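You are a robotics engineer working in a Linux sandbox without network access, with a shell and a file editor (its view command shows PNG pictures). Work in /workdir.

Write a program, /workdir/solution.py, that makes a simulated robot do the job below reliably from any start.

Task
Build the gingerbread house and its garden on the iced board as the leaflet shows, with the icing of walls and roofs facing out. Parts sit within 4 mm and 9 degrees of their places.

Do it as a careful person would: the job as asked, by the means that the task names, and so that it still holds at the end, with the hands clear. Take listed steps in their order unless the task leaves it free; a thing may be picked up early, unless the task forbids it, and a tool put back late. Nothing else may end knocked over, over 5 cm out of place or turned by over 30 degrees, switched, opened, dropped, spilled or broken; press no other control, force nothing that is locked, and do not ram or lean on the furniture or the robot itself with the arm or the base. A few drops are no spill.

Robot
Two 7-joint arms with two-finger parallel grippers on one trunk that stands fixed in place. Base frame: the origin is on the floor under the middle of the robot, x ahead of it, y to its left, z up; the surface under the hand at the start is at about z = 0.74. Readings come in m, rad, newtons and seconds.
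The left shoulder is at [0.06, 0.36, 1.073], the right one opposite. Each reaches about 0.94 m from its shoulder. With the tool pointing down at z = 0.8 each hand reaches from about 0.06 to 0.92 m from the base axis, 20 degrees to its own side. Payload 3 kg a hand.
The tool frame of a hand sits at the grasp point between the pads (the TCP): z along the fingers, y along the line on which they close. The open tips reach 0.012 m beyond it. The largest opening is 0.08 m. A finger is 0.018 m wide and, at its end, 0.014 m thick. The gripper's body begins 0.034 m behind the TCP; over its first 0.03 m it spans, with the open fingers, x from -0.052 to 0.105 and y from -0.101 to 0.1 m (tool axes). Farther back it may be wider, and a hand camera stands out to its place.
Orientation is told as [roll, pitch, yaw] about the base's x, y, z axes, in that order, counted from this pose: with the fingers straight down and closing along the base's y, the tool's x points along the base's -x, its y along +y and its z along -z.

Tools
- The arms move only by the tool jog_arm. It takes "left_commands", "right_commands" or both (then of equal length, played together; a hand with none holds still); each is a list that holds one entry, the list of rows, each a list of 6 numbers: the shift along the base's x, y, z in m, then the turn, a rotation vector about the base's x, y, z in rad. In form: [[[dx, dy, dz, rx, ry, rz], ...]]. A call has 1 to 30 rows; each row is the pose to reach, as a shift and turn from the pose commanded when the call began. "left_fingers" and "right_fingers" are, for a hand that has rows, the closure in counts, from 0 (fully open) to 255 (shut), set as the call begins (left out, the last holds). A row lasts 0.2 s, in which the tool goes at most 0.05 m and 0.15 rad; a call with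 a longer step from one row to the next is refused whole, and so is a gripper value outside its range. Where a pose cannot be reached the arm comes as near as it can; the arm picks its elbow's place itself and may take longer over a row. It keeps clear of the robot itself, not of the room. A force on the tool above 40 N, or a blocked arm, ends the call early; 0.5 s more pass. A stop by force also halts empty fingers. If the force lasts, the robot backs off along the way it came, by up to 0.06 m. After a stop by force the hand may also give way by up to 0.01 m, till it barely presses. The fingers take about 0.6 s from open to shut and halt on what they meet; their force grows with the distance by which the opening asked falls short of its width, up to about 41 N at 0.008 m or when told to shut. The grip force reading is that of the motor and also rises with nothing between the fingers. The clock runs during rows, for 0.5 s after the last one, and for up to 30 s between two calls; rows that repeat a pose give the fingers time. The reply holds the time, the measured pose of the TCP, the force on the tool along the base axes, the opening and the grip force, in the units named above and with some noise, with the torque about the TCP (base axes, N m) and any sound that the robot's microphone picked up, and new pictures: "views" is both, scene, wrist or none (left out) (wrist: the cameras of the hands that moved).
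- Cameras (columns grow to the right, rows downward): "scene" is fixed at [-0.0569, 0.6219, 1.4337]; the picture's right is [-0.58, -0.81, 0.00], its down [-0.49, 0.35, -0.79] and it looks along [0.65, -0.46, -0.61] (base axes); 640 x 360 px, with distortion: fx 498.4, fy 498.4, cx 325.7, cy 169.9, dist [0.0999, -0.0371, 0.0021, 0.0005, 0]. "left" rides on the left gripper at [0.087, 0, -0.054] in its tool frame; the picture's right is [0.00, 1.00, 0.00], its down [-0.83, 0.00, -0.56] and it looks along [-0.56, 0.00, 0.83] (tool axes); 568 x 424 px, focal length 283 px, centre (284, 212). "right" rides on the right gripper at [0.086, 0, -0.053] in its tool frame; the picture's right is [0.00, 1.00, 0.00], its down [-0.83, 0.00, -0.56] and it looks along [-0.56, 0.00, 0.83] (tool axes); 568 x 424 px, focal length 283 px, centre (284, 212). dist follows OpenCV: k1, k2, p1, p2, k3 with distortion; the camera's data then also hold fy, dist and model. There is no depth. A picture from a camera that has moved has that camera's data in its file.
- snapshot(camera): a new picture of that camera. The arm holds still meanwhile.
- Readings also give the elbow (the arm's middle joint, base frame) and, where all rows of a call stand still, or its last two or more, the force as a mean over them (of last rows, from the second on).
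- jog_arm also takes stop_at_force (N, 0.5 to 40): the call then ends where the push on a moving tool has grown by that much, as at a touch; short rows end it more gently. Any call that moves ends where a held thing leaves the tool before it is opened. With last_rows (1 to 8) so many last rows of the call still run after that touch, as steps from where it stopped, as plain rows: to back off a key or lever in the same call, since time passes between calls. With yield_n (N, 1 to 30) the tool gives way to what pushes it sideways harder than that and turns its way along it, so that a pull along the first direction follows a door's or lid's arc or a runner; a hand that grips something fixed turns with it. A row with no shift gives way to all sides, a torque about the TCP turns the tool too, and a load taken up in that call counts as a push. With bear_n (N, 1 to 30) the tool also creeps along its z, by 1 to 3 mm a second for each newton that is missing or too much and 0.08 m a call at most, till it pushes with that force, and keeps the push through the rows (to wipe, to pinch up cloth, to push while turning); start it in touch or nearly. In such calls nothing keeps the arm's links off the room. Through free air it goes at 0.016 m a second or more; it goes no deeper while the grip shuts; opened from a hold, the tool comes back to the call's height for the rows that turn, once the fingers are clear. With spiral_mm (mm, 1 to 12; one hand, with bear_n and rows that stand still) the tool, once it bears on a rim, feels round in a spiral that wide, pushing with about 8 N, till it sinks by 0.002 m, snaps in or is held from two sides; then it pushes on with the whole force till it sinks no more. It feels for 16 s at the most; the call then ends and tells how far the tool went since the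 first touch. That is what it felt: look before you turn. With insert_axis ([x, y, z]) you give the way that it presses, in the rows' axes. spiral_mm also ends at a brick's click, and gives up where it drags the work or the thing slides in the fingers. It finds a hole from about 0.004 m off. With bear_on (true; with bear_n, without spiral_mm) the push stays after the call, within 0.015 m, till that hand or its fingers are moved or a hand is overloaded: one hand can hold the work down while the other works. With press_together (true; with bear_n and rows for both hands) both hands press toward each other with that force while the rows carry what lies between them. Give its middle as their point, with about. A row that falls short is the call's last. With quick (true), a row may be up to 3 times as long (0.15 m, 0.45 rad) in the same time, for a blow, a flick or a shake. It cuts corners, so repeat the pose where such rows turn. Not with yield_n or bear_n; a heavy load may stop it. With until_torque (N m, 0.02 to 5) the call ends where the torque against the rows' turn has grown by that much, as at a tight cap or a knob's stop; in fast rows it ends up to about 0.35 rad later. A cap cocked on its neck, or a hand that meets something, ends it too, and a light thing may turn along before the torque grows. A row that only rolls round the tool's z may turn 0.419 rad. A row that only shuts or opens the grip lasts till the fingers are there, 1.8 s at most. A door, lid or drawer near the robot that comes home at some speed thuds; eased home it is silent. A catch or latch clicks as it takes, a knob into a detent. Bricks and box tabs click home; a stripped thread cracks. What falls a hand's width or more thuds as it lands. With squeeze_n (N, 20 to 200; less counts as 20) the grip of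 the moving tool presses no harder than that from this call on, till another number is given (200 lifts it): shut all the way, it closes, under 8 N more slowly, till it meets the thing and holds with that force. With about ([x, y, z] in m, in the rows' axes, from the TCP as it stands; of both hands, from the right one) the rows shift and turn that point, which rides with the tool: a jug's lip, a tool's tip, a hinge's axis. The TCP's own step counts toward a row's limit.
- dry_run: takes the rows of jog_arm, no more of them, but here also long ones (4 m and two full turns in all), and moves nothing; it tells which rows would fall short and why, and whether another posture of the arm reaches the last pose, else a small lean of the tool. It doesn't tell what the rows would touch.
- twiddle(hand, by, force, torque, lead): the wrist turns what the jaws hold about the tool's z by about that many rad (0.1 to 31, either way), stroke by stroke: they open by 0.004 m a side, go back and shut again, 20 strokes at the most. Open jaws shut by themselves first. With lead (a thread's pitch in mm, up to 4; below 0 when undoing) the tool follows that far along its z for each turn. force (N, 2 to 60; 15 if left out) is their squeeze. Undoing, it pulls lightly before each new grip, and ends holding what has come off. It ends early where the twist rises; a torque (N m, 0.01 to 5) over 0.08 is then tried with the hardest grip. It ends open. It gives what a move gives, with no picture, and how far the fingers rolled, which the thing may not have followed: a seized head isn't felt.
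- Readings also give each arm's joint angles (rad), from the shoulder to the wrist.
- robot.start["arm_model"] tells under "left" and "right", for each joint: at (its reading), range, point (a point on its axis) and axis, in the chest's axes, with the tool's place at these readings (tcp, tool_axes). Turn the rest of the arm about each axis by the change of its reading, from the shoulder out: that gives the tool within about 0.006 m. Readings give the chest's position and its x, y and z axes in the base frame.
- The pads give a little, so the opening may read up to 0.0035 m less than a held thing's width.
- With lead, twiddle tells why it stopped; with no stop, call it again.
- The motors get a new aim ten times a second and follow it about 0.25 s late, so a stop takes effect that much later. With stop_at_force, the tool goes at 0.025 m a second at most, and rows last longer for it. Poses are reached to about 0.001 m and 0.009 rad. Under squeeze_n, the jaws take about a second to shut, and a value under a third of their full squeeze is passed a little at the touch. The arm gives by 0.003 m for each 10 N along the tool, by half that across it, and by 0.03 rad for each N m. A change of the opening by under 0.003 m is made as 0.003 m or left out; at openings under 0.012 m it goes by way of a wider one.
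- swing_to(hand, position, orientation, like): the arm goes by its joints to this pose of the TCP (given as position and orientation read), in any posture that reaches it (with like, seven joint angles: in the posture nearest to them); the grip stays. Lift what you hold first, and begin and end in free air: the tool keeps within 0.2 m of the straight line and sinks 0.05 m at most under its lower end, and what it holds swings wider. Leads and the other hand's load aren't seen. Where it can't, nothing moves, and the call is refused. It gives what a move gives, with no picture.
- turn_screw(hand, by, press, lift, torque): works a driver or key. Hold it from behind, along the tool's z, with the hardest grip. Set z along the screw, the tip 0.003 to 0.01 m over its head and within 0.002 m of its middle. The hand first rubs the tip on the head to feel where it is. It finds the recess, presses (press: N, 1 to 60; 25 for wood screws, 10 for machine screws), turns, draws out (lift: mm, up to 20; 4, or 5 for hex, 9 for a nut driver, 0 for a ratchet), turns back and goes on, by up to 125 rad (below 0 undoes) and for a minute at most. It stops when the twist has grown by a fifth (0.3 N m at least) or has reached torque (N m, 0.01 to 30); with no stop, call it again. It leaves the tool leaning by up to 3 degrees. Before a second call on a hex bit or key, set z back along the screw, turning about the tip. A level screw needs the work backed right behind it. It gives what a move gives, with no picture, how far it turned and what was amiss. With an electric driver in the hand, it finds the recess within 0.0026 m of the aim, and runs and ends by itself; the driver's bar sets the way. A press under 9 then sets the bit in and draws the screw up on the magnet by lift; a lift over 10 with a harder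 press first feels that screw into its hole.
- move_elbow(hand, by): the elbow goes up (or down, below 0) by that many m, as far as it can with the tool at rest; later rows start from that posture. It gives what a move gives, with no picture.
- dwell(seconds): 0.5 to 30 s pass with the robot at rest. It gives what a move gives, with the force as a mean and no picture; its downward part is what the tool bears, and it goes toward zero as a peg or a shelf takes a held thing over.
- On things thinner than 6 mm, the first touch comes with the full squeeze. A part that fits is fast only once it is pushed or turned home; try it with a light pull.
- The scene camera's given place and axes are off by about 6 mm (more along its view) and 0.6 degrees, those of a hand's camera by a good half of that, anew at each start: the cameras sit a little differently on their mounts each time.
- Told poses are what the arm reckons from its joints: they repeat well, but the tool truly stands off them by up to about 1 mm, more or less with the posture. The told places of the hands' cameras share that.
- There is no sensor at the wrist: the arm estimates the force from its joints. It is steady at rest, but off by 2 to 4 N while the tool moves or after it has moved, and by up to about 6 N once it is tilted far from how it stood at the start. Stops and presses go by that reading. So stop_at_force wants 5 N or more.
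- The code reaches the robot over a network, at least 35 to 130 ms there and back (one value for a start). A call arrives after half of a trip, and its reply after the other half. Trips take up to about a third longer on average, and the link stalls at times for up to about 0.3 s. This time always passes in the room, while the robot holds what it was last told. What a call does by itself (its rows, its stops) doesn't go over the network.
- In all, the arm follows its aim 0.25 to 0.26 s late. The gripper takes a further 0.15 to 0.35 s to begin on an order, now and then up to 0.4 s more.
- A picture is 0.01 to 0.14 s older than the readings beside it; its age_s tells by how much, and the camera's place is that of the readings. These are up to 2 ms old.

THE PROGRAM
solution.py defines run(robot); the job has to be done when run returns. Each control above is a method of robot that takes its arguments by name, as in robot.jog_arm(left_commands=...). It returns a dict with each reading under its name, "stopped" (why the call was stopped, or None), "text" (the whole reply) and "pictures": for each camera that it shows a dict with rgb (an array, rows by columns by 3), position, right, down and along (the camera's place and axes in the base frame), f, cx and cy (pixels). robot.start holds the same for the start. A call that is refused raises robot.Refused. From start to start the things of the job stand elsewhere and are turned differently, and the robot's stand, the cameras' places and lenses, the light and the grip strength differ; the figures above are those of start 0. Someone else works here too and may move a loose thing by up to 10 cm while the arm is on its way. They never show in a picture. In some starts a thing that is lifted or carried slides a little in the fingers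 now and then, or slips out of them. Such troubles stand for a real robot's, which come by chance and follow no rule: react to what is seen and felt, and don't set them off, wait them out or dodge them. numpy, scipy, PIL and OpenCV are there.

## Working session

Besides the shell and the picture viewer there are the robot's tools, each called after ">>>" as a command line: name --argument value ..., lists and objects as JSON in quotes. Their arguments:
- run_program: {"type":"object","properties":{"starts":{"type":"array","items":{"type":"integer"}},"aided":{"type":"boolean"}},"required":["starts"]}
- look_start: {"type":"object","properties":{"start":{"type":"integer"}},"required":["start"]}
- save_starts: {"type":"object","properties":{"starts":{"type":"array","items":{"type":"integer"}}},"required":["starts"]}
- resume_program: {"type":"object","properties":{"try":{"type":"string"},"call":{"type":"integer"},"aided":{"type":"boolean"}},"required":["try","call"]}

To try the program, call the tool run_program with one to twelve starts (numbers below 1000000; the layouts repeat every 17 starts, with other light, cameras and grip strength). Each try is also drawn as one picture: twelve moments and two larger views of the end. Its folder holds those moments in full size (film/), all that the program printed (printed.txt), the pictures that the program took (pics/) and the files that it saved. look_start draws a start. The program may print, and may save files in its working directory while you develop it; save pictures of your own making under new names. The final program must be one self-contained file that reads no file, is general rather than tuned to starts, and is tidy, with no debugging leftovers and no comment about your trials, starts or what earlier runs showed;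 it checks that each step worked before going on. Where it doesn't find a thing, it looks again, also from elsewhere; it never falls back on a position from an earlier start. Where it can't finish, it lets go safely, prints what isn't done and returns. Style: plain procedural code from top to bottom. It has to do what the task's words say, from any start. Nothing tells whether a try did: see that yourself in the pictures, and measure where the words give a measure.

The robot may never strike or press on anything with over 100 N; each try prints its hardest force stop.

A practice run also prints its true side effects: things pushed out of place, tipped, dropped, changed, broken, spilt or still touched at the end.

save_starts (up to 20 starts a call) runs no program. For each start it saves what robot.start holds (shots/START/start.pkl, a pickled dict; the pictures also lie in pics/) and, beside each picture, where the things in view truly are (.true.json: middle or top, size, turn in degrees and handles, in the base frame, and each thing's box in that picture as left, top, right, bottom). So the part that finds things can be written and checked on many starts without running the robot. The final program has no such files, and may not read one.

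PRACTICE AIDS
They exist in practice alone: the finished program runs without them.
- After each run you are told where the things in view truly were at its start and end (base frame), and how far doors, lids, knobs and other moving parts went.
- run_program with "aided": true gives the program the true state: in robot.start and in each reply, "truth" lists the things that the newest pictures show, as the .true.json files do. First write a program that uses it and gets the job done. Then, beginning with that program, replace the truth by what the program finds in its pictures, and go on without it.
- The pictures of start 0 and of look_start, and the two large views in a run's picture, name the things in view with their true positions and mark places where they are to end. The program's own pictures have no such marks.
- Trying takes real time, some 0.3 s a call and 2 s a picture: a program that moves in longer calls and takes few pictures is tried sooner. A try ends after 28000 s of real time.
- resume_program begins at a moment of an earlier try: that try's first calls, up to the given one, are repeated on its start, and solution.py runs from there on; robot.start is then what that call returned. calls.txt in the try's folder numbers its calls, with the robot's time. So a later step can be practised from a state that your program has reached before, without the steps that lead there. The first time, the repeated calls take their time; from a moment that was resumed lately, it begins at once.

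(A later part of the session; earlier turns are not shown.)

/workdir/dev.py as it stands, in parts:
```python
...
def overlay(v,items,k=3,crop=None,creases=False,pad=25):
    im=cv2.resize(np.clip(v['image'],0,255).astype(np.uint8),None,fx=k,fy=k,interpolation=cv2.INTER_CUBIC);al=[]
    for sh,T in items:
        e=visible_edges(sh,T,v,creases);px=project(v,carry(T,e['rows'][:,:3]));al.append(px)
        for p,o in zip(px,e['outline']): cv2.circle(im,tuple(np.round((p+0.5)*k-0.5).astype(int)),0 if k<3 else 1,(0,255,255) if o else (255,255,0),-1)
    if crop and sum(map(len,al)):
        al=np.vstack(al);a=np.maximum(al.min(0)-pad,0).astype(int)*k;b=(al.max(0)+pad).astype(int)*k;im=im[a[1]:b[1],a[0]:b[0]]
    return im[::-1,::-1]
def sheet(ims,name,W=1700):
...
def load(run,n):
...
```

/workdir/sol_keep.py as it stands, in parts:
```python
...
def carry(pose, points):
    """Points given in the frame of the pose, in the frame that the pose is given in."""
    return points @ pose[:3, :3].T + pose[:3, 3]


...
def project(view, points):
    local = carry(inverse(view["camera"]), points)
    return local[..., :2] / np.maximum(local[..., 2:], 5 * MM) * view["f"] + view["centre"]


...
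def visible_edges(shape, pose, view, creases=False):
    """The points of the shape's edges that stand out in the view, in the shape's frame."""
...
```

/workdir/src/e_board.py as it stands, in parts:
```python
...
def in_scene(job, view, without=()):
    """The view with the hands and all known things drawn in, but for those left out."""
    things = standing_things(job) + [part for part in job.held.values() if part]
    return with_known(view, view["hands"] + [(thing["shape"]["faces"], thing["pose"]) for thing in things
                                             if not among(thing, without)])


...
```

```bash
cd /workdir; cat src/f_search.py; cat ed.py; cat dev.py; cat lg.sh
```

```text
# ---------------------------------------------------------------------------------------------------
# Finding the leaflet and the parts
# ---------------------------------------------------------------------------------------------------

FLIPS = [turn(x=np.pi), turn(y=np.pi), turn(y=np.pi / 2)]
RESTS = np.array([np.eye(4), turn(x=90 * DEG), turn(x=-90 * DEG), turn(y=90 * DEG), turn(y=-90 * DEG), turn(x=np.pi)])
RACK_FLOOR = 4 * MM
CERTAIN, SURE, LIKELY = 0.8, 0.55, 0.38    # shares of a part's edges that have to be seen


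def find_leaflet(job, views):
    """The leaflet's pose, from the step between paper and table along its lower edge and sides."""
    rim = [((x, 0, 0), (0, 0, 1)) for x in np.linspace(-200, 200, 14)]
    rim += [((side * 210, 0, z), (-side, 0, 0)) for side in (1, -1) for z in (15, 35, 55)]
    points, inward = np.array(rim).transpose(1, 0, 2)
    views = [in_scene(job, view, [job.leaflet]) for view in views]
    middle, span = np.array([0.22, 0, 0]), np.array([0.12, 0.16, 40 * DEG])
    for count, step in ((12000, 9), (3000, 4), (2000, 2)):
        tries = middle + span * job.random.uniform(-1, 1, (count, 3))
        poses = np.tile(np.eye(4), (count, 1, 1))
        poses[:, :3, :3] = Rotation.from_euler("z", tries[:, 2:]).as_matrix()
        poses[:, :3, 3] = np.c_[tries[:, :2], np.full(count, -BOARD_HEIGHT)]
        poses = job.board["pose"] @ poses @ LEAFLET_LEAN
        score = np.zeros(count)
        for view in views:
            (inner, seen), (outer, also) = [pixel_index(view, placed_points(poses, (points + s * step * inward) * MM))
                                            for s in (1, -1)]
            white = view["maps"]["white"].astype(np.int16)
            score += np.sum((white[inner] - white[outer]) * seen * also, 1)
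        middle, span = tries[score.argmax()], np.array([0.1, 0.3, 0.25]) * span
    return poses[score.argmax()]


def placed_points(poses, points):
    return points.astype(np.float32) @ np.swapaxes(poses[:, :3, :3], 1, 2).astype(np.float32) \
        + poses[:, None, :3, 3].astype(np.float32)


def gain_at(view, colour, index, credit=0.2):
    """For these pixels: 1 where they have the colour, but only credit if a known thing accounts for it, else -1."""
    if colour not in view["gains"]:
        view["gains"][colour] = (cv2.morphologyEx(view["maps"][colour], cv2.MORPH_CLOSE, np.ones((5, 5), np.uint8)) & 254
                                 | explained(view, colour))
    code = view["gains"][colour][index]
    return np.where(code & 1, 1 + credit, 2) * (code / 255) - 1


def surface_sample(shape, count):
    area = np.cumsum(shape["surface"][:, 6])
    picks = np.searchsorted(area, (np.arange(count) * 0.618034 % 1) * area[-1])
    return shape["surface"][picks], shape["surface_colours"][picks]


def colour_score(shape, poses, views, count, credit=0.2):
    """For each pose: how much of the shape lies on its own colours, and how much of it is in sight at all."""
    surface, colours = surface_sample(shape, count)
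    points = placed_points(poses, surface[:, :3])
    score, seen = np.zeros((2, len(poses)))
    for view in views:
        to_eye = np.einsum("nji,nj->ni", poses[:, :3, :3], view["camera"][:3, 3] - poses[:, :3, 3]) - shape["middle"]
        index, visible = pixel_index(view, points)
        weight = np.maximum(unit(to_eye) @ surface[:, 3:6].T, 0) * visible
        for colour in set(colours):
            own = colours == colour
            score += np.sum(weight[:, own] * gain_at(view, colour, (index[0][:, own], index[1][:, own]), credit), 1)
        seen += weight.sum(1)
    return score / count, seen / count


def best_views(views, point, count):
    """Those of the views that show the point from nearest."""
    cloud = point + 0.02 * np.vstack([np.eye(3), -np.eye(3)[:2], np.zeros((1, 3))])
    worth = [pixel_index(view, cloud)[1].mean() / np.linalg.norm(view["camera"][:3, 3] - point) for view in views]
    return [views[k] for k in np.argsort(worth)[::-1][:count] if worth[k] > 0] or views[:1]


def floor_height(job, points):
    local = carry(inverse(job.board["pose"]), points)
    return job.table + BOARD_HEIGHT * (np.abs(local[..., :2]) < BOARD["box"][1, :2]).all(-1)


def colour_cloud(job, shape, views, middle, span):
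    """Points in a box on the table that have the shape's colour in the views, with nothing known to account for it.

    A view in which a white cap or knob could hide that colour has no say."""
    points = job.random.uniform(-1, 1, (int(5e5 * span[0] * span[1] * 4) + 30000, 3))
    points = np.c_[middle[:2] + points[:, :2] * span[:2], job.table + 3 * MM + points[:, 2] ** 2 * span[2]]
    score, seen = np.zeros((2, len(points)))
    for view in views:
        index, visible = pixel_index(view, points.astype(np.float32))
        gain = gain_at(view, shape["colour"], index)
        if "white" in shape["surface_colours"]:
            visible &= (gain > 0) | (gain_at(view, "white", index) < 0.6)
        score += gain * visible
        seen += visible
    return points[(score > 0.3 * seen) & (score > 1.1)]


def lowest_corner(shape, poses):
    return (poses[:, 2, :3] @ shape["corners"].T).min(1) + poses[:, 2, 3]


def scatter(job, shape, cloud, count):
    """Random poses with their middles in the cloud. Most of them rest on a side, the others lean."""
    random = job.random
    poses = RESTS[random.choice(6, count, p=[0.4, 0.22, 0.22, 0.05, 0.05, 0.06])]
    leaning = random.random(count) < 0.3
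    lean = Rotation.from_rotvec(random.normal(0, 0.5, (count, 3)) * leaning[:, None])
    headings = Rotation.from_euler("z", random.uniform(0, 2 * np.pi, (count, 1)))
    poses[:, :3, :3] = (headings * lean).as_matrix() @ poses[:, :3, :3]
    middles = cloud[random.integers(len(cloud), size=count)]
    poses[:, :3, 3] = middles - poses[:, :3, :3] @ shape["middle"]
    above = lowest_corner(shape, poses) - floor_height(job, middles)
    poses[:, 2, 3] -= np.where(random.random(count) < 0.75, above, np.minimum(above, 0))
    return poses


def climb(job, shape, poses, views):
    """Lets each of the poses drift to a better colour score nearby."""
    random, count, brood = job.random, len(poses), 12
    for scale in np.geomspace(1, 0.15, 14):
        steps = random.normal(0, scale, (count, brood, 6)) * np.repeat([7 * MM, 0.2], 3)
        steps[:, ::2, 2:5] = 0
        steps[:, 0] = 0
        tries = np.repeat(poses, brood, 0) @ shift(*shape["middle"])
        tries[:, :3, :3] = Rotation.from_rotvec(steps[..., 3:].reshape(-1, 3)).as_matrix() @ tries[:, :3, :3]
        tries = shifted(tries, steps[..., :3].reshape(-1, 3)) @ shift(*-shape["middle"])
        tries[:, 2, 3] += np.maximum(job.table - lowest_corner(shape, tries), 0)
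        scores = colour_score(shape, tries, views, 90)[0].reshape(count, brood)
        poses = tries[np.arange(count) * brood + scores.argmax(1)]
    return poses, scores.max(1)


def distinct(shape, poses, scores, count, apart):
    """The best of the poses that put the shape's box in different places."""
    marks = placed_points(poses, shape["middle"] + np.vstack([np.zeros(3), np.diag(shape["box"][1] - shape["middle"])]))
    marks[:, 1:] = np.abs(marks[:, 1:] - marks[:, :1])
    order, kept = np.argsort(-scores)[:40 * count], []
    while len(order) and len(kept) < count:
        kept.append(order[0])
        order = order[np.abs(marks[order] - marks[order[0]]).max((1, 2)) > apart]
    return poses[kept]


def judged_fit(shape, pose, views, spread, reaches, credit=0.7, **options):
    """A fit, with how sure it is by edges and colours, and its merit against other fits in the same views."""
    pose, share, evidence = fit_pose(shape, pose, views, spread, reaches, **options)
    score, seen = colour_score(shape, pose[None], views, 600, credit)
    colour = step_up(score[0] / (seen[0] + 0.01), -0.4, 0.3)
    return SimpleNamespace(pose=pose, sureness=share * colour, colour=colour, views=views, evidence=evidence,
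                           merit=share * colour * max(score[0], 0.01) * shape["surface"][:, 6].sum())


def tracked_fit(job, shape, pose, views, spread, about, tries):
    """Fits a part that has most likely stayed at the pose. A fit farther off, by about spread, has to be clearly better."""
    stayed = judged_fit(shape, pose, views, np.minimum(spread, np.repeat([0.25 * MM, 0.003], 3)), (2.5, 2, 2),
                        about=about, creases=True)
    fits = []
    enough = (0.88, 0.75, 0.75, 0.75, SURE)
    while len(fits) < tries and max(fit.sureness for fit in fits + [stayed]) < enough[min(len(fits), 4)]:
        start = about @ from_twist(job.random.normal(size=6) * spread * min(len(fits) / 6, 1.5)) @ inverse(about) @ pose
        fits.append(judged_fit(shape, start, views, spread, (9, 7, 5, 4, 3, 2, 2, 2), about=about, creases=True))
    moved = max(fits, key=lambda fit: fit.sureness * fit.merit, default=stayed)
    more = moved.merit > stayed.merit and moved.sureness * moved.evidence > stayed.sureness * stayed.evidence
    return moved if more and moved.sureness > stayed.sureness + 0.08 else stayed


def is_doubtful(fit):
    """Whether the views speak against a fit. Few edges may stand out where a part is seen against its like."""
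    return fit.sureness < 0.3 if fit.evidence > 40 else fit.colour < 0.4


def settled(job, shape, pose):
    """The pose of a resting part, set level and onto the floor under it where it is nearly so."""
    middle = carry(pose, shape["middle"])
    axis = np.abs(pose[2, :3]).argmax()
    level = turn(*np.cross(pose[:3, axis] * np.sign(pose[2, axis]), UP))
    level = shift(*middle) @ level @ shift(*-middle) @ pose
    if np.linalg.norm(carry(level, shape["corners"]) - carry(pose, shape["corners"]), axis=1).max() > 2.5 * MM:
        return pose
    floors = job.table + np.array([0, BOARD_HEIGHT - SLOT_DEPTH, BOARD_HEIGHT] + [RACK_FLOOR] * shape["plate"])
    fall = min(floors - lowest_corner(shape, level[None])[0], key=abs)
    return shifted(level, fall * UP * (abs(fall) < 2 * MM))


def intrusion(job, shape, pose, without):
    """The share of the shape's skin that would lie inside the table or inside other things."""
    skin, middle = carry(pose, shape["skin"][::2]), carry(pose, shape["middle"])
    inside = skin[:, 2] < job.table - 2.5 * MM
    for thing in standing_things(job):
        reach = shape["radius"] + thing["shape"]["radius"]
        if not among(thing, without) and np.linalg.norm(middle_of(thing) - middle) < reach:
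            inside |= distance_from(thing["shape"], thing["pose"], skin) < -2 * MM
    return inside.mean()


def refit(job, shape, pose, views, without=()):
    """Fits a resting part from a rough pose. A fit counts for little where the part has no room, or is barely in sight."""
    fit = judged_fit(shape, pose, views, np.repeat([6 * MM, 0.12], 3), (7, 7, 5, 4, 3, 2, 2, 2), credit=0.2)
    trust = (1 - 0.8 * step_up(intrusion(job, shape, fit.pose, without), 0.02, 0.1)) * step_up(fit.evidence, 10, 70)
    fit.sureness, fit.merit = fit.sureness * trust, fit.merit * trust
    return fit


def best_nearby(job, shape, fit, without=()):
    """The fit, or a better one just beside it: a line of icing may have passed for an edge."""
    nudges = [shift(x=x * MM, z=z * MM) for x, z in ((10, 0), (-10, 0), (0, 10), (0, -10))
              if fit.sureness < CERTAIN and shape["radius"] > 25 * MM]
    return max([fit] + [refit(job, shape, fit.pose @ nudge, fit.views, without) for nudge in nudges],
               key=lambda each: each.merit)


def icing_forward(shape, pose, views):
    """Evidence that a plate's icing lies on its -y face (above 0) or on its other face (below 0)."""
    solid = shape["solids"][0]
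    grid = np.stack(np.meshgrid(*[np.arange(solid["low"][k], solid["high"][k], 1.3 * MM) for k in range(3)]), -1)[0]
    grid = grid[outline_distance(solid, grid) < -2.5 * MM]
    evidence = 0
    for view in views:
        to_eye = unit(carry(inverse(pose), view["camera"][:3, 3]) - shape["middle"])
        index, visible = pixel_index(view, carry(pose, grid * (1, -np.sign(to_eye[1]), 1)))
        if visible.sum() > 50 and abs(to_eye[1]) > 0.3:
            blue = view["image"][index][visible, 2] + 8
            iced = np.mean(blue > 1.8 * np.median(blue))
            evidence -= to_eye[1] * visible.mean() * np.clip(iced / 0.03 - 1, -1, 1)
    return evidence


def search(job, shape, views, middle, span):
    """The best fit of the shape in a box on the table, or None if its colour is not there."""
    cloud = colour_cloud(job, shape, views, middle, span)
    if len(cloud) < 2:
        return None
    poses = scatter(job, shape, cloud, int(np.clip(12 * len(cloud), 3000, 16000)))
    poses = distinct(shape, poses, colour_score(shape, poses, views, 36)[0], 50, 12 * MM)
    poses = distinct(shape, *climb(job, shape, poses, views), 6, 8 * MM)
    fits = [refit(job, shape, pose, best_views(views, carry(pose, shape["middle"]), 6)) for pose in poses]
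    best = max(fits, key=lambda fit: fit.sureness * fit.merit)
    centre = shift(*shape["middle"])
    flipped = climb(job, shape, np.array([best.pose @ centre @ flip @ inverse(centre) for flip in FLIPS]), best.views)[0]
    fits = [best] + [refit(job, shape, pose, best.views) for pose in (best.pose, *flipped)]
    return best_nearby(job, shape, max(fits, key=lambda fit: fit.merit))


def likeliest_part(job, part, fit):
    """Among the missing parts that look alike, the one that fits best where this one was found, with its fit."""
    best = part, fit
    for rival in job.parts:
        shape = rival["shape"]
        if (rival["pose"] is None and shape is not part["shape"] and shape["colour"] == part["shape"]["colour"]
                and 0.7 < shape["radius"] / part["shape"]["radius"] < 1.45):
            starts = np.array([fit.pose, fit.pose @ shift(*part["shape"]["middle"] - shape["middle"])])
            for start in (fit.pose, *climb(job, shape, starts, fit.views)[0]):
                other = refit(job, shape, start, fit.views)
                if other.merit > best[1].merit:
                    best = rival, other
    return best


def search_missing(job, views, middle, span, needed):
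    """Looks for the parts without a pose, the large ones first. Gives the places of finds that were not sure enough."""
    hints, seen = [], None
    for part in sorted(job.parts, key=lambda each: -each["shape"]["surface"][:, 6].sum()):
        while part["pose"] is None:
            seen = seen or [in_scene(job, view) for view in views]
            fit = search(job, part["shape"], seen, middle, span)
            if fit is None or fit.sureness < needed:
                hints += [carry(fit.pose, part["shape"]["middle"])] if fit and fit.sureness > 0.1 else []
                break
            found, fit = likeliest_part(job, part, fit)
            turned = found["shape"]["plate"] and icing_forward(found["shape"], fit.pose, seen) < 0
            found["pose"] = settled(job, found["shape"], fit.pose) @ turn(z=np.pi * turned)
            seen = None
    return hints


def is_racked(job, part):
    return (part["pose"] is not None and part["shape"]["plate"] and part["pose"][2, 2] > 0.95
            and 1.5 * MM < part["pose"][2, 3] - job.table < 8 * MM)


def racks_under(job, parts):
    """The racks: one runs under each row of upright plates that stand a little above the table."""
    racked = [part for part in parts if is_racked(job, part)]
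    racks = []
    for part in sorted(racked, key=lambda each: -each["shape"]["box"][1, 0]):
        pose = shift(*part["pose"][:2, 3], job.table) @ turn(z=heading_of(part["pose"]))
        row = [other for other in racked if (np.abs(carry(inverse(pose), other["pose"][:3, 3])[:2]) < (0.17, 0.01)).all()]
        if among(part, row):
            along, off, _ = np.vstack([carry(inverse(pose) @ other["pose"], other["shape"]["box"] * (1, 0, 0))
                                       for other in row]).T
            slant, offset = np.polyfit(along, off, 1)
            racks.append(dict(shape=rack_shape(along.min() / MM - 6, along.max() / MM + 6),
                              pose=pose @ shift(y=offset) @ turn(z=slant)))
            racked = [other for other in racked if not among(other, row)]
    return racks
def sub(f,a,b,n=1):
    f=f if '.' in f else __import__('glob').glob(f'/workdir/src/{f}_*.py')[0]
    s=open(f).read();assert s.count(a)>=1,(f,a);assert n==0 or s.count(a)==1,('many',f,a);open(f,'w').write(s.replace(a,b))
def redef(f,name,text):
    import re
    f=f if '.' in f else __import__('glob').glob(f'/workdir/src/{f}_*.py')[0]
    s=open(f).read();m=re.search(r'^def '+name+r'\(.*?(?=^\S|\Z)',s,re.S|re.M) 
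    i=s.index('def '+name+'(') if s.startswith('def '+name+'(') else s.index('\ndef '+name+'(')+1
    m=re.search(r'\n\n\n(?=\S)|\Z',s[i:]);j=i+m.start()
    rest=s[j:] if text.strip() else s[j:].lstrip('\n')
    open(f,'w').write((s[:i]+text.strip('\n')+rest).rstrip('\n')+'\n')
import glob,pickle,time,json
for f in sorted(glob.glob('/workdir/src/*.py')): exec(compile(open(f).read(),f,'exec'))
np.set_printoptions(suppress=True,linewidth=170,precision=3)
def mk(pic,bal=np.ones(3),M=np.eye(4)): return with_known(make_view(pic,bal),[])
def ld(f): return pickle.load(open(f,'rb'))
def truthpose(t):
    n=t['name'].replace('gingerbread ','');c=np.array(t['centre']);y=t['yaw']*DEG
    if n=='roof': return n,shift(c[0],c[1],0.743)@turn(z=y+90*DEG)@turn(x=-90*DEG)@shift(z=-0.031)
    if n=='gumdrop': return 'red gumdrop',shift(c[0],c[1],0.74)
    return n,shift(c[0],c[1],t['foot_top_z'][0])@turn(z=y)
def overlay(v,items,k=3,crop=None,creases=False,pad=25):
    im=cv2.resize(np.clip(v['image'],0,255).astype(np.uint8),None,fx=k,fy=k,interpolation=cv2.INTER_CUBIC);al=[]
    for sh,T in items:
        e=visible_edges(sh,T,v,creases);px=project(v,carry(T,e['rows'][:,:3]));al.append(px)
        for p,o in zip(px,e['outline']): cv2.circle(im,tuple(np.round((p+0.5)*k-0.5).astype(int)),0 if k<3 else 1,(0,255,255) if o else (255,255,0),-1)
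    if crop and sum(map(len,al)):
        al=np.vstack(al);a=np.maximum(al.min(0)-pad,0).astype(int)*k;b=(al.max(0)+pad).astype(int)*k;im=im[a[1]:b[1],a[0]:b[0]]
    return im[::-1,::-1]
def sheet(ims,name,W=1700):
    rows=[];cur=[];w=0
    for im in ims:
        if cur and w+im.shape[1]>W: rows.append(cur);cur=[];w=0
        cur.append(im);w+=im.shape[1]
    rows.append(cur);out=np.zeros((sum(max(i.shape[0] for i in r) for r in rows),max(sum(i.shape[1] for i in r) for r in rows),3),np.uint8);y=0
    for r in rows:
        x=0
        for im in r: out[y:y+im.shape[0],x:x+im.shape[1]]=im;x+=im.shape[1]
        y+=max(i.shape[0] for i in r)
    cv2.imwrite(f'/workdir/pics/{name}.png',out[...,::-1])
ML=from_twist(np.array([2.1,-1.8,3.9,-1.4,1.2,-0.6])/1000);MR=from_twist(np.array([1.1,-4.9,6.4,-3.7,2.4,1.3])/1000)
def v9(n,h):
    d=ld(f'runs/009_start59/{n}.pkl');return mk(d['pic'],[1/1.06,1,1/.965] if h=='l' else [1,1,1],ML if h=='l' else MR),d
def tool(r,h): return frame(Rotation.from_euler('xyz',r[h+'_orientation']).as_matrix()@np.diag([-1.,1,-1]),r[h+'_position'])
def truths(s):
    out=[]
    for f in glob.glob(f'/workdir/shots/{s%17}/pics/*.true.json'):
        for t in json.load(open(f))['things']:
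            if not any(t['name']==o['name'] and t['centre']==o['centre'] for o in out): out.append(t)
    return out
def survey(s):
    d=ld(sorted(glob.glob(f'/workdir/runs/*_start{s}/survey.pkl'))[-1])
    full=lambda v: dict(v,**{k:x for k,x in make_view(v['picture'],d['balance'][v['hand']]).items() if k in('image','maps')})
    job=SimpleNamespace(robot=None,reading=d['reading'],table=d['board'][2,3]-BOARD_HEIGHT,board=dict(shape=BOARD,pose=d['board']),parts=[],held=dict.fromkeys(HANDS),in_hand={},random=np.random.default_rng(1),arms=d['arms'],mount=d['mount'],balance=d['balance'],lens=d['lens'])
    job.bias={h:np.zeros(3) for h in HANDS};job.offset=dict(job.bias);job.fixtures=[job.board];job.aim={h:tool_pose(job,h) for h in HANDS}
    return job,[full(v) for v in d['close']],[full(v) for v in d['views']]
def img(v,k=1): return cv2.resize(np.clip(v['image'],0,255).astype(np.uint8)[::-1,::-1],None,fx=k,fy=k,interpolation=cv2.INTER_AREA)
def scene(s):
    job,c,v=survey(s);F=ld(f'found{s}.pkl');job.fixtures.append(dict(shape=LEAFLET,pose=F[-1][1],margin=3*MM))
    job.parts=[dict(kind=k,shape=SHAPES[k],pose=settled(job,SHAPES[k],T)) for k,T in F[:-1]];job.fixtures+=racks_under(job,job.parts)
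    job.setbacks={h:[] for h in HANDS};job.stands=[];job.width={}
    return job
def desc(h,base=None):
    T=(h.stop.pose if base is None else base)@h.grip
    return f"{h.hand[0]} w{h.width*1000:.0f} p{(h.grip[:3,3]*1000).round().astype(int)} z{T[:3,2].round(2)} c{h.cost:.1f}"+(f" g{h.gap*1000:.1f} s{h.stop.cost:.1f}" if hasattr(h,'gap') else '')
def upto(s,n):
    job=scene(s)
    for i,st in enumerate(STEPS):
        goal=job.board['pose']@st['pose']
        part=min([p for p in job.parts if p['kind']==st['kind'] and 'done' not in p],key=lambda p:np.linalg.norm((p['pose']-goal)[:3,3]-(0,np.sign(st['pose'][1,3]),0)))
        if part['shape']['plate']: job.stands.append(shift(*part['pose'][:2,3],job.table+RACK_FLOOR)@turn(z=np.arctan2(part['pose'][1,0],part['pose'][0,0])))
        if i==n: return job,part,st,goal
        part['pose']=goal;part['done']=1
def load(run,n):
    f=sorted(glob.glob(f'/workdir/runs/{run}/d{n:04d}_*.pkl' if isinstance(n,int) else f'/workdir/runs/{run}/d{n}*.pkl'))[0];d=ld(f)
    job=SimpleNamespace(robot=None,random=np.random.default_rng(1),watching=None,overview=[],doubts=[],**{k:d[k] for k in('reading','table','in_hand','width','mount','balance','lens','arms','aim','setbacks')})
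    for h in HANDS: job.arms[h].setdefault('ranges',np.array(ld('/workdir/shots/0/start.pkl')['arm_model'][h]['range']))
    for k in('offset','bias','sag'): setattr(job,k,d.get(k,{h:np.zeros(3) for h in HANDS}))
    job.parts=[dict(kind=k,shape=SHAPES[k],pose=T) for k,T in d['parts']];job.held={h:job.parts[i[0]] if i else None for h,i in d['held'].items()}
    job.board=dict(shape=BOARD,pose=d['board']);job.leaflet=dict(shape=LEAFLET,pose=d['leaflet'],margin=3*MM);job.fixtures=[job.leaflet,job.board]
    for T,b in d['racks']: job.fixtures.append(dict(shape=rack_shape(b[0,0]/MM,b[1,0]/MM),pose=T))
    vs=[]
    for v in d['views']:
        p=dict(v['picture'],rgb=cv2.imdecode(v['picture']['rgb'],1)[...,::-1]);m=make_view(p,job.balance[v['hand']]);vs.append(dict(v,picture=p,image=m['image'],maps=m['maps']))
    return job,vs,d
def tw(T): t=to_twist(T);return f"{(t[:3]*1000).round(1)}{np.degrees(t[3:]).round(1)}"
def rel(a,b): return f"{((a[:3,3]-b[:3,3])*1000).round(1)}{np.degrees(rotation_vector(a@inverse(b))).round(1)}"
def fixstops(st):
    for s in st:
        if not hasattr(s,'drag'): s.drag=(0,0,0)
        if not hasattr(s,'rest'): s.rest=s.pose
    return st
#!/bin/bash
# lg.sh run from to
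awk -v a=${2:-0} -v b=${3:-99999} '{n=substr($1,2)+0; if(n>=a&&n<=b)print}' runs/$1/log.txt | sed -E 's/\[ +/[/g; s/ +\]/]/g; s/  +/ /g; s/stopped in row ([0-9]+) \([a-z]+ hand\): the force on the tool/r\1/; s/-0\. /0 /g; s/ yaw(-?[0-9]+)\.0/ y\1/' | cut -c1-${4:-170}
```

```bash
cd /workdir; cat src/g_plan.py | sed -n 1,300p
```

```text
# ---------------------------------------------------------------------------------------------------
# Choosing grips. A grip is the tool's pose in the part's frame. A stop is a pose of the part in which
# it is taken up or let go. A hold is a hand with a grip, at a stop.
# ---------------------------------------------------------------------------------------------------

STAND_OFF = 55 * MM               # how far back along the fingers a hand waits and looks before it grips
SPARE = 12 * MM                   # how much wider than the part the fingers open to take it
RELEASE = 7 * MM                  # and to let it go
SNUG = 5 * MM                     # but no more than this with one finger in a hole
HOVER = 20 * MM                   # how far a carried part stays above the height from which it goes straight down
AWKWARD = 6                       # the cost from which a part is rather set down and taken anew
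PAD = np.stack(np.meshgrid(np.linspace(-8, 8, 7), 0, np.linspace(-5, 10, 7)), -1).reshape(-1, 3) * MM


def tool_frames(closing):
    """The tool's rotations that close along this line, one for each way of coming at it."""
    first = unit(np.cross(closing, (0, 1, 0) if abs(closing[1]) < 0.9 else (1, 0, 0)))
    for angle in np.arange(0, 360, 15) * DEG:
        z = np.cos(angle) * first + np.sin(angle) * np.cross(closing, first)
        for y in (closing, -closing):
            yield np.c_[np.cross(y, z), y, z]


def face_grips(shape):
    """Grips on a plate's two faces, with their widths and costs."""
    solid = shape["solids"][0]
    for rotation in tool_frames(np.array([0.0, 1.0, 0.0])):
        local = (shape["skin"] - shape["middle"]) @ rotation
        for side in np.arange(-7, 8) * 9 * MM:
            strip = local[np.abs(local[:, 0] - side) < 6 * MM, 2]
            for depth in (2, 7, 13, 20) if len(strip) else ():
                grip = frame(rotation, shape["middle"] + rotation @ (side, 0, strip.min() + depth * MM))
                cover = np.mean(outline_distance(solid, carry(grip, PAD)) < 0)
                if cover > 0.4:
                    yield grip, 6 * MM, 1.5 * (1 - cover) ** 2 + 0.025 * max(13 - depth, 0) + 25 * abs(grip[0, 3])


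def overhang(shape, grip, width):
    """How far the shape juts out under the fingers' ends. A slanting finger that meets it there tips it over."""
    local = carry(inverse(grip), shape["edges"][:, :3])
    return np.abs(local[(np.abs(local[:, 0]) < 9 * MM) & (local[:, 2] < 12 * MM), 1]).max(initial=width / 2) - width / 2


def pinch_grips(shape):
    """Grips on the shape's pinches, with their widths and costs."""
    for a, b in np.array(shape["pinches"]) * MM:
        on_rim, width = abs(a[1]) < MM and shape["box"][1, 1] < 4 * MM, np.linalg.norm(b - a)
        for rotation in tool_frames(unit(b - a)):
            depths = [(0, 3), (0, -1), (0, -4.5)] + [(0, -3)] * ("pointed" in shape) + [(-5, -5), (5, -5)] * (not on_rim)
            if on_rim and abs(rotation[1, 2]) > 0.6:
                slant = rotation[1, 0] * np.sign(rotation[1, 2])
                lowest = 10.5 * abs(rotation[1, 2]) + 9 * abs(slant)
                side = -np.sign(slant) * (7.2 if abs(slant) > 0.6 else 6 if abs(slant) > 0.1 else 0)
                depths.append((side, (2.1 - lowest - side * slant) / abs(rotation[1, 2])))
            for side, depth in depths:
                grip = frame(rotation, (a + b) / 2 + rotation @ (side, 0, depth) * MM)
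                lever = np.linalg.norm(np.cross((a + b) / 2 - shape["middle"], rotation[:, 1]))
                cost = 0.8 * on_rim + 0.07 * (3 - depth) + 0.05 * abs(side) + (60 if is_round(shape) else 6) * lever
                if "pointed" in shape:
                    cost += 0.4 * (depth < -4) + 8 * abs(rotation[1, 0] * rotation[1, 2]) * overhang(shape, grip, width) / MM
                yield grip, width, cost


def pad_inset(points):
    """How far points in the tool's frame lie inside the outline of the pads."""
    return np.minimum(9 * MM - np.abs(points[:, 0]), 8.25 * MM - np.abs(points[:, 2] - 2.5 * MM))


def only_pads_touch(shape, grip, width):
    """Whether the hand can come into this grip, and touches the shape there with its pads only.

    The links behind the pads press much harder. So a soft shape has to be widest where the pads lie on it."""
    local = carry(inverse(grip), shape["skin"])
    between = local[(np.abs(local[:, 0]) < 14 * MM) & (local[:, 2] < 13 * MM), 1]
    if "soft" in shape and (np.abs(between) > width / 2 + 0.2 * MM).any():
        return False
    own, deeper = gather(-1, [(shape["skin"], 0)]), grip @ shift(z=1.2 * MM + shape.get("icing", 0))
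    return (boxes_clearance(own, deeper, hand_boxes(width + 2 * MM), MM) > 0.25 * MM
            and boxes_clearance(own, grip @ shift(z=-12 * MM), hand_boxes(width + SPARE), 2 * MM) > MM)


def free_opening(shape, grip, width, spare):
    """How wide the fingers open around a grip: by that spare, unless the back of one would meet the part."""
    own = gather(-1, [(shape["skin"], 0)])
    wide, snug = [boxes_clearance(own, grip, hand_boxes(width + each), MM) for each in (spare, SNUG)]
    return min(width + (SNUG if wide < snug - 0.3 * MM else spare), FULL_OPENING)


def grips_of(shape):
    """All grips in which the shape sits squarely between the pads."""
    if "grips" not in shape:
        options = list(pinch_grips(shape)) + (list(face_grips(shape)) if shape["plate"] else [])
        shape["grips"] = [SimpleNamespace(grip=grip, width=width, cost=cost)
                          for grip, width, cost in options if only_pads_touch(shape, grip, width)]
    return shape["grips"]


def make_stop(rest, rise, spare, cost=0, up=UP, drag=(0, 0, 0), fall=0, lean=0):
    """A stop. A part may be let go a little over the pose in which it comes to rest, and leaning."""
    return SimpleNamespace(pose=shifted(rest, fall * UP) @ turn(x=lean), rest=rest, rise=rise, up=up,
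                           lift=(rise + HOVER) * up, spare=spare, cost=cost, drag=drag)


def source_stops(job, part):
    """The poses in which the resting part can be taken. An upright plate may be tipped a little by the fingers."""
    pose, shape = part["pose"], part["shape"]
    rise = max([10 * MM] + [each["rise"] for each in STEPS if each["kind"] == part["kind"]
                            and np.linalg.norm((job.board["pose"] @ each["pose"] - pose)[:2, 3]) < 0.03])
    if is_round(shape):
        pose = pose @ turn(z=np.arctan2(-pose[2, 0], pose[2, 1]))
        return [make_stop(pose @ twin, rise, SPARE) for twin in shape["twins"]]
    if not (shape["plate"] and pose[2, 2] > 0.93 and pose[2, 3] < job.table + BOARD_HEIGHT - 4 * MM):
        return [make_stop(pose, rise, SPARE)]
    lean = np.arctan2(pose[2, 1], pose[2, 2])
    stops = []
    for angle in np.array([0, -5, 5, -9, 9]) * DEG:
        tipped, change = pose @ turn(x=angle - lean), abs(angle - lean)
        spare = SPARE + 2 * change * shape["box"][1, 2]
        stops.append(make_stop(tipped, rise, spare, 0.1 * abs(angle) / DEG + 0.02 * change / DEG, tipped[:3, 2]))
    return stops


def dragged_stops(job, part, around):
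    """The poses to which a closing finger can slide a part that lies free, and in which it is then taken."""
    shape, stops = part["shape"], []
    lines = np.unique(np.round([unit(np.subtract(b, a)) for a, b in shape["pinches"]], 3), axis=0)
    for stop in source_stops(job, part) if not is_racked(job, part) else ():
        for line in [line for line in lines @ stop.pose[:3, :3].T if abs(line[2]) < 0.1]:
            for length in np.array([-24, -12, 12, 24]) * MM:
                drag = length * unit(line * (1, 1, 0))
                pose = shifted(stop.pose, drag)
                if boxes_clearance(around, shifted(pose, 2 * MM * UP), shape["box"][None]) > 1 * MM:
                    stops.append(make_stop(pose, stop.rise, SPARE + 2 * abs(length), 50 * abs(length), drag=drag))
    return stops


def goal_stops(shape, goal, rise):
    """The poses in which the part may be let go at its goal. A gumdrop may fall the last bit into its hole."""
    falls = (0, 2.5 * MM, 5 * MM) if is_round(shape) else (0,)
    return [make_stop(goal @ twin, rise - fall, RELEASE, 100 * fall + (k > 0 and shape["plate"]), fall=fall)
            for k, twin in enumerate(shape["twins"]) for fall in falls]


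def table_spots(job, count):
    """Random places on the table, to both sides of the board."""
    spots = job.random.uniform((-0.14, 0.18, -BOARD_HEIGHT), (0.05, 0.45, -BOARD_HEIGHT), (count, 3))
    spots[::2, 1] *= -1
    return carry(job.board["pose"], spots)


def half_foot(shape):
    return shape["corners"][shape["corners"][:, 2] < 8 * MM, 0].max()


def groove_stops(shape, grooves, around, cost):
    """Free places where a plate can stand in a groove. A groove is a pose on its floor, and its ends along x."""
    foot, poses = half_foot(shape), []
    for pose, (low, high) in grooves:
        count = np.ceil((high - low - 2 * foot) / 0.03 - 0.01).astype(int) + 1 if high - low > 2 * foot - 0.1 * MM else 0
        poses += [pose @ shift(x=along) @ facing for along in np.linspace(low + foot, high - foot, count)
                  for facing in (np.eye(4), ABOUT_FACE)]
    body = shape["box"][None] + ((0, 0, 10 * MM), (0, 0, 0))
    return [make_stop(pose, SLOT_DEPTH, RELEASE, cost) for pose in poses
            if boxes_clearance(without_floor(around), pose, body) > 1.5 * MM]


def slot_stops(job, part, around):
    """The board's free slots in which a plate can stand for a moment, within reach of both hands."""
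    slots = [(job.board["pose"] @ step["pose"], half_foot(SHAPES[step["kind"]]) * np.array([-1, 1]))
             for step in STEPS if SHAPES[step["kind"]]["plate"] and not step["rests_on"]]
    return groove_stops(part["shape"], slots, around, 2) if part["shape"]["plate"] else []


def table_stops(job, shape, around):
    """Free places on the table where the shape can lie.

    A gumdrop that was taken lying can't be turned quite upright there. It is let go leaning, and rights itself."""
    poses = np.array([shift(*spot) @ turn(z=job.random.uniform(-np.pi, np.pi)) @ rest @ shift(*-shape["middle"])
                      for rest in shape["rests"] for spot in table_spots(job, 120)])
    poses[:, 2, 3] += job.table - lowest_corner(shape, poses)
    costs = [crowding(around, pose, shape) for pose in poses]
    releases = [(0, 0)] + [(3.2 * MM, lean * DEG) for lean in (-20, 20) if is_round(shape)]
    return [make_stop(poses[k], 0, RELEASE, costs[k] + 400 * fall, fall=fall, lean=lean)
            for k in np.argsort(costs)[:40 * len(shape["rests"])] if costs[k] < 0.75 for fall, lean in releases]


def waiting_stops(job, part, around):
    """Free places off the board where the part can wait: in the racks for a plate, else on the table."""
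    if not part["shape"]["plate"]:
        return table_stops(job, part["shape"], around)
    racks = [(rack["pose"] @ shift(z=RACK_FLOOR), rack["shape"]["box"][:, 0] + (5 * MM, -5 * MM))
             for rack in job.fixtures[2:]]
    return groove_stops(part["shape"], racks, around, 0)


def other_stops(job, part):
    """The places where the part can wait, but for the one where it is."""
    return [stop for stop in waiting_stops(job, part, surroundings(job, [part]))
            if (np.array(gap_between(stop.rest, part["pose"])) > (0.03, 0.5)).any()]


def crowding(around, pose, shape):
    """From 0, for a shape in the open, to 1, for one that touches something."""
    return 1 - boxes_clearance(without_floor(around), pose, shape["box"][None], 60 * MM) / (60 * MM)


def without_floor(around):
    return SimpleNamespace(**{**vars(around), "table": -1})


def room_taken(job, hold, shape):
    """Points with margins that mark the room which a hold needs for its hand, its arm and its part."""
    arm, stop = job.arms[hold.hand], hold.stop
    tool = stop.pose @ hold.grip
    tools = np.array([tool, shifted(tool, stop.lift), tool @ shift(z=-STAND_OFF)])
    balls = link_balls(arm, solve_joints(arm, tools, np.tile(hold.joints, (3, 1)))[0])
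    groups = [group for pose in tools for group in hand_points(pose, hold.width + stop.spare)]
    return groups + [(carry(shifted(stop.pose, stop.lift), shape["skin"]), 15 * MM), (balls.reshape(-1, 3), LINK_RADIUS)]


def near(around, point, radius):
    keep = np.linalg.norm(around.points - point, axis=1) < radius + around.margins
    keep[0] = True
    return SimpleNamespace(points=around.points[keep], margins=around.margins[keep], table=around.table, slabs=around.slabs)


def stop_clearance(around, tool, width, stop):
    """The hand's clearance where it takes or leaves a part: on its way in and out, and while it lifts the part."""
    wide, shut = hand_boxes(width + stop.spare), hand_boxes(width)
    tests = [(tool @ shift(z=-back), wide) for back in (0, 12 * MM, 30 * MM, STAND_OFF)]
    tests += [(tool, hand_boxes(width + spare)) for spare in np.arange(SPARE, stop.spare - SPARE, 2 * SPARE)]
    tests += [(shifted(tool, stop.lift * share), shut) for share in (0.25, 0.6, 1)]
    least = np.inf
    for pose, boxes in tests:
        least = min(least, boxes_clearance(around, pose, boxes, 8 * MM))
        if least < -MM:
            break
    return least


def holds_at(job, hand, grips, stops, around, needed=0.6 * MM):
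    """For each of the grips that serves at one of the stops, the best such hold, under the grip's number."""
    if not grips or not stops:
        return {}
    tools = (np.array([stop.pose for stop in stops])[:, None] @ np.array([each.grip for each in grips])).reshape(-1, 4, 4)
    at, number = np.divmod(np.arange(len(tools)), len(grips))
    corners = placed_points(tools, box_corners(hand_boxes(0)))
    askew = np.linalg.norm(np.cross(np.array([stop.drag for stop in stops])[at], tools[:, :3, 1]), axis=1)
    opening = np.array([each.width for each in grips])[number] + np.array([stop.spare for stop in stops])[at]
    keep = np.flatnonzero((tools[:, 2, 2] < 0.1) & (corners[..., 2] > floor_height(job, corners) + needed).all(1)
                          & (askew < 2 * MM) & (opening < FULL_OPENING + SPARE / 2))
    cost, joints = np.full(len(tools), np.inf), np.zeros((len(tools), 7))
    joints[keep], strain = solve_joints(job.arms[hand], tools[keep])
    cost[keep] = np.array([stop.cost for stop in stops])[at[keep]] + 0.6 * strain + 0.7 * (1 + tools[keep, 2, 2])
    for moved in (tools @ shift(z=-STAND_OFF), shifted(tools, np.array([stop.lift for stop in stops])[at])):
        keep = np.flatnonzero(np.isfinite(cost))
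        cost[keep] += 0.1 * solve_joints(job.arms[hand], moved[keep], joints[keep])[1]
    cost += setbacks_at(job, hand, tools, 15 * MM)
    zones = [near(around, stop.pose[:3, 3], 0.35) for stop in stops]
    balls = link_balls(job.arms[hand], joints)
    holds, tried = {}, np.zeros(len(grips), int)
    for k in np.argsort(cost)[:np.isfinite(cost).sum()]:
        g, stop = number[k], stops[at[k]]
        if g in holds and (cost[k] + grips[g].cost > holds[g].cost or tried[g] > 4):
            continue
        gap = stop_clearance(zones[at[k]], tools[k], grips[g].width, stop)
        if gap > needed and links_clearance(zones[at[k]], balls[k]) > 5 * MM:
            tried[g] += 1
            total = cost[k] + grips[g].cost + 1.5 * (1 - gap / (8 * MM)) ** 3 + 1.5 * max(1 - gap / (2.5 * MM), 0)
            if g not in holds or total < holds[g].cost:
                holds[g] = SimpleNamespace(hand=hand, grip=grips[g].grip, width=grips[g].width, cost=total, stop=stop,
                                           joints=joints[k], gap=gap)
    return holds


def all_holds(job, grips, stops, around):
    return [hold for hand in HANDS for hold in holds_at(job, hand, grips, stops, around).values()]


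def first_holds(job, part, around):
    """The holds in which the resting part can be taken, but for those that have failed time and again."""
    def usable(stops):
        return [hold for hold in all_holds(job, grips_of(part["shape"]), stops, around)
                if setbacks_at(job, hold.hand, (hold.stop.pose @ hold.grip)[None], 15 * MM) < 3]

    return usable(source_stops(job, part)) or usable(dragged_stops(job, part, around))


def hands_fit_together(giver, taker):
    """Whether both hands have room on the part, also while the one comes and the other goes."""
    if giver.grip[:3, 2] @ taker.grip[:3, 2] > 0.6:
        return False
    for still, moving in ((giver, taker), (taker, giver)):
        around = gather(-1, hand_points(still.grip, still.width + SPARE))
        boxes = hand_boxes(moving.width + SPARE)
        for back, needed in ((0, 3 * MM), (0.02, 3 * MM), (STAND_OFF, HANDS_APART + 3 * MM)):
            if boxes_clearance(around, moving.grip @ shift(z=-back), boxes, needed) < needed:
                return False
    return True
```

```bash
cd /workdir; ./lg.sh 042_start174 700 800 200 | head -120; ls runs/042_start174 | grep -E '^d0(7[0-9][0-9]|8[0-2][0-9])' | tr '\n' ' '
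```

```text
[700 1415s] held s0.67 n64 MOVED from 0.56/5 ch [-2.2 -1.1 0.8][-0.7 1. -0.3] goal [-0.1 -0.7 1.4][-0.6 1.2 -0.] TRUE[35.3 2.4 -2.6] y-108 tilt0
[704 1421s] PLACED yellow gumdrop s0.62 n117 stay/5 [-0.1 -0.1 -2.1][0. 0.3 0.] TRUE[35.5 1.9 0.8] y-108 tilt0
[704 1421s] STEP right yellow gumdrop
[704 1421s] PLAN yellow gumdrop 8s l w17 p[0 0 23] z[0 0. -1.] c0.9 g8.0 s0.0 > l w17 p[0 0 23] z[0. 0 -1.] c1.1 g4.0 s0.0 GOAL
[709 1441s] watch 4s False
[710 1446s] grip s0.87 c1.0 n90 MOVED from 0.17/2 [-0.2 -2.5 -0.1][-0.3 -0.3 -0.] TRUE[114.4 384.6 14.9] y-108 tilt0
[714 1454s] opening 0.0158 w17.2 9.0 F [0.9, -1.4, -0.4]
[719 1469s] watch 4s ('[506.2 -183.8 916.7][-67.9 -130.2 -81.7]', False)
[721 1471s] held s0.77 n105 MOVED from 0.46/2 ch [2. 0.8 -0.2][3.4 -4. 0.] goal [0.7 0.9 27.3][3.4 -4.1 0.] TRUE[35.4 61.4 -25.9] y-108 tilt0
[725 1475s] held s0.72 n110 stay/3 ch [0.1 0. 0.1][0 0 0.] goal [0.3 0.6 11.3][-0.1 -0.2 -0.] TRUE[35.2 0.2 -10.1] y151 tilt0
[726 1475s] STOP left r7 changed by as much F [2.0, -0.7, 0.8] at [0.5782, 0.0707, 0.7826]
[729 1480s] held s0.79 n94 stay/2 ch [-0.1 -0.3 -0.1][0 0. -0.] goal [0.1 0.7 6.4][-0.1 -0.2 -0.] TRUE[35.4 0. -5.2] y151 tilt0
[733 1485s] held s0.73 n113 stay/5 ch [-0.2 -0.1 -0.2][0 0. -0.] goal [-0.1 -0.2 11.][-0.1 -0.1 -0.] TRUE[35.6 0.9 -9.8] y151 tilt0
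[734 1485s] STOP left r7 changed by as much F [1.2, -1.2, -0.6] at [0.5788, 0.0706, 0.7816]
[737 1490s] held s0.71 n91 stay/5 ch [-0.1 0 -0.][0 0 -0.] goal [1.3 0.4 5.3][0.1 0.3 0.] TRUE[34.1 0.3 -4.1] y151 tilt0
[741 1495s] PLACED yellow gumdrop s0.57 n127 MOVED from 0.22/9 [3.6 1. -2.][0. 0.3 0.] TRUE[31.9 60.8 3.2] y-108 tilt0
[741 1495s] STEP right yellow gumdrop
[741 1495s] PLAN yellow gumdrop 2s r w17 p[0 5 23] z[0 0. -1.] c1.7 g2.4 s0.0 > r w17 p[0 5 23] z[0. 0 -1.] c1.8 g4.5 s0.0 GOAL
[751 1524s] watch 6s ('[712.3 312.4 867.3][90.1 -63.8 6.6]', False)
[752 1525s] grip s0.41 c1.0 n63 MOVED from 0.11/7 [-4.5 0.4 0.6][0.7 -1.3 -0.8] TRUE[36.6 60.5 2.6] y-108 tilt0
[754 1528s] STOP right r8 changed by as muc F [-1.0, 0.9, 3.2] at [0.571, 0.0715, 0.7745]
[757 1534s] opening 0.0158 w17.2 10.0 F [0.6, -0.4, 4.1]
[762 1539s] held s0.51 n106 MOVED from 0.23/21 ch [5.6 -1.5 3.7][2.7 3.4 1.2] goal [4. -2.5 31.6][2.9 3.5 0.] TRUE[30.9 64.7 -30.3] y-108 tilt0
[766 1544s] held s0.47 n103 stay/21 ch [0.1 0.1 0.1][0. 0 0.] goal [0.2 -0.4 10.7][0.4 0.1 0.] TRUE[35.3 62.2 -9.5] y-108 tilt0
[767 1544s] STOP right r7 changed by as muc F [-0.5, 1.5, 3.3] at [0.568, 0.0738, 0.7782]
[770 1550s] held s0.48 n87 stay/5 ch [0. 0 -0.][0. 0. -0.] goal [0.5 -0.1 6.3][0.3 0.1 0.] TRUE[34.9 61.9 -5.1] y-108 tilt0
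[774 1555s] PLACED yellow gumdrop s0.59 n125 MOVED from 0.43/6 [4.9 -0.9 0.4][0. 0.3 -0.] TRUE[30.6 62.6 0.8] y-108 tilt0
[774 1555s] STEP right yellow gumdrop
[774 1555s] PLAN yellow gumdrop 3s r w17 p[0 -5 23] z[0 0 -1.] c1.3 g4.9 s0.0 > r w17 p[0 -5 23] z[0. 0 -1.] c1.4 g4.5 s0.0 GOAL
[779 1574s] watch 6s False
[780 1574s] grip s0.69 c1.0 n85 MOVED from 0.58/5 [2.3 0.1 0.5][-0.2 0.4 -2.] TRUE[28.2 62.5 0.3] y-108 tilt0
[784 1582s] opening 0.0158 w17.2 10.4 F [-0.7, 0.7, 2.0]
[790 1599s] watch 5s ('[711.9 311.3 867.3][90. -63.8 6.6]', False)
[792 1601s] held s0.41 n107 MOVED from 0.30/21 ch [-1.4 1.2 -0.6][2.2 3. -0.4] goal [-2.1 0.4 27.9][2. 2.8 0.] TRUE[36.2 61.6 -26.6] y-108 tilt0
[796 1606s] held s0.39 n90 stay/5 ch [-1.9 0.6 2.][-0.5 -1.6 0.] goal [-1.9 0.9 12.9][-1. -1.6 -0.] TRUE[36.6 60.7 -11.7] y-108 tilt0
[800 1612s] held s0.67 n67 MOVED from 0.58/5 ch [-1.3 0.6 2.4][0.9 0.9 -0.1] goal [-0.6 0.3 13.4][0.7 0.8 0.] TRUE[34.9 61.6 -12.2] y-108 tilt0
d0700_held.pkl d0704_placed.pkl d0704_plan.pkl d0710_grip.pkl d0721_held.pkl d0725_held.pkl d0729_held.pkl d0733_held.pkl d0737_held.pkl d0741_placed.pkl d0741_plan.pkl d0752_grip.pkl d0762_held.pkl d0766_held.pkl d0770_held.pkl d0774_placed.pkl d0774_plan.pkl d0780_grip.pkl d0792_held.pkl d0796_held.pkl d0800_held.pkl d0803_held.pkl d0807_held.pkl d0808_trouble.pkl d0813_held.pkl 
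```

```bash
cd /workdir; ./lg.sh 042_start174 800 830 220 | head -20; cat t78.py; python t78.py 042_start174 0733; cp pics/a.png pics/b1.png;  python t78.py 042_start174 0741; cp pics/a.png pics/b2.png; grep -n "gumdrop" src/b_kit.py; sed -n '/^def gumdrop/,/^$/p' src/b_kit.py
```

```text
[800 1612s] held s0.67 n67 MOVED from 0.58/5 ch [-1.3 0.6 2.4][0.9 0.9 -0.1] goal [-0.6 0.3 13.4][0.7 0.8 0.] TRUE[34.9 61.6 -12.2] y-108 tilt0
[803 1614s] held s0.66 n68 stay/5 ch [-0.1 0. -0.][0. 0. 0.] goal [0.3 -0.3 10.3][0.7 0.7 0.] TRUE[34.1 62.2 -9.1] y-108 tilt0
[804 1614s] STOP right r5 changed by as muc F [-0.7, -0.3, 2.9] at [0.582, 0.0689, 0.7774]
[807 1619s] held s0.64 n67 MOVED from 0.55/5 ch [0. 0.1 1.2][-0.2 -1.2 -0.2] goal [0. 0.3 10.2][0.5 -0.6 0.] TRUE[35.5 61.5 -9.] y-108 tilt0
[807 1619s] DOUBTS [array([0.71, 0.1 , 0.89])] 1s
[808 1620s] TROUBLE the yellow gumdrop does not go in s0.00 n0
[811 1634s] watch 4s ('[433.8 212.3 900.5][46.8 112.1 -26.8]', False)
[813 1636s] held s0.46 n125 stay/21 ch [-0.1 -0.1 -0.1][0. 0 0.] goal [-0.4 0.1 13.8][0.8 -0.5 0.] TRUE[35.9 0.8 -11.6] y151 tilt0
from dev import *
import sys
ims=[]
for n in sys.argv[2].split(','):
    job,vs,d=load(sys.argv[1],n+'_held');p=job.held[d['hand']]
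    print([(t['name'],t['centre'],t['yaw'],t['tilt']) for t in job.reading['truth'] if p['kind'] in t['name'] or 'board' in t['name']],tw(d['fit']))
    for v in vs:
        v=in_scene(job,v,[p]);ims.append(overlay(v,[(p['shape'],d['fit']),(BOARD,job.board['pose'])],2))
sheet(ims,'a',2300)
[] [576.5  69.  763.6][  0.1  -0.4 -54.2]
75:def gumdrop(colour):
130:    "red gumdrop": gumdrop("red"),
131:    "yellow gumdrop": gumdrop("yellow"),
159:    step("left red gumdrop", "red gumdrop", (-58, 30, -8), 0, 8),
160:    step("right red gumdrop", "red gumdrop", (-58, -30, -8), 0, 8),
161:    step("left yellow gumdrop", "yellow gumdrop", (-92, 30, -8), 0, 8),
162:    step("right yellow gumdrop", "yellow gumdrop", (-92, -30, -8), 0, 8),
def gumdrop(colour):
    ring = [polygon(8.6, 20)]
    return make_shape([prism(ring, 0, 18, colour, LYING), prism(ring, 18, 24.4, colour, LYING, 0.63)],
                      colour=colour, plate=False, pinches=across((8.6, 8), (8.6, 14), (8.6, 18)),
                      twins=[turn(z=angle * DEG) for angle in range(0, 360, 18)], rests=[np.eye(4)])
Traceback (most recent call last):
  File "/workdir/t78.py", line 5, in <module>
    job,vs,d=load(sys.argv[1],n+'_held');p=job.held[d['hand']]
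             ~~~~^^^^^^^^^^^^^^^^^^^^^^^
  File "/workdir/dev.py", line 64, in load
    f=sorted(glob.glob(f'/workdir/runs/{run}/d{n:04d}_*.pkl' if isinstance(n,int) else f'/workdir/runs/{run}/d{n}*.pkl'))[0];d=ld(f)
      ~~~~~~~~~~~~~~~~~~~~~~~~~~~~~~~~~~~~~~~~~~~~~~~~~~~~~~~~~~~~~~~~~~~~~~~~~~~~~~~~~~~~~~~~~~~~~~~~~~~~~~~~~~~~~~~~~~~^^^
IndexError: list index out of range
```

```bash
cd /workdir; export OMP_NUM_THREADS=1 OPENBLAS_NUM_THREADS=1; cat > t87.py <<'E'
from dev import *
import sys
ims=[]
for n in sys.argv[2].split(','):
    job,vs,d=load(sys.argv[1],n);p=job.held[d['hand']] if d.get('hand') and job.held[d['hand']] else None
    for v in vs[:2]:
        v=in_scene(job,v,[p])
        a=overlay(v,[(p['shape'],d['fit'])],4,True,pad=14);ims.append(a)
        e=visible_edges(p['shape'],d['fit'],v,False);px=project(v,carry(d['fit'],e['rows'][:,:3]))
        if len(px):
            lo=np.maximum(px.min(0)-14,0).astype(int);hi=(px.max(0)+14).astype(int)
            ims.append(cv2.resize(np.clip(v['image'],0,255).astype(np.uint8)[lo[1]:hi[1],lo[0]:hi[0]],None,fx=4,fy=4,interpolation=cv2.INTER_CUBIC)[::-1,::-1])
sheet(ims,'a',1500)
E
python t87.py 042_start174 0721_held,0725_held,0729_held,0737_held
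```

```text
(no output)
```

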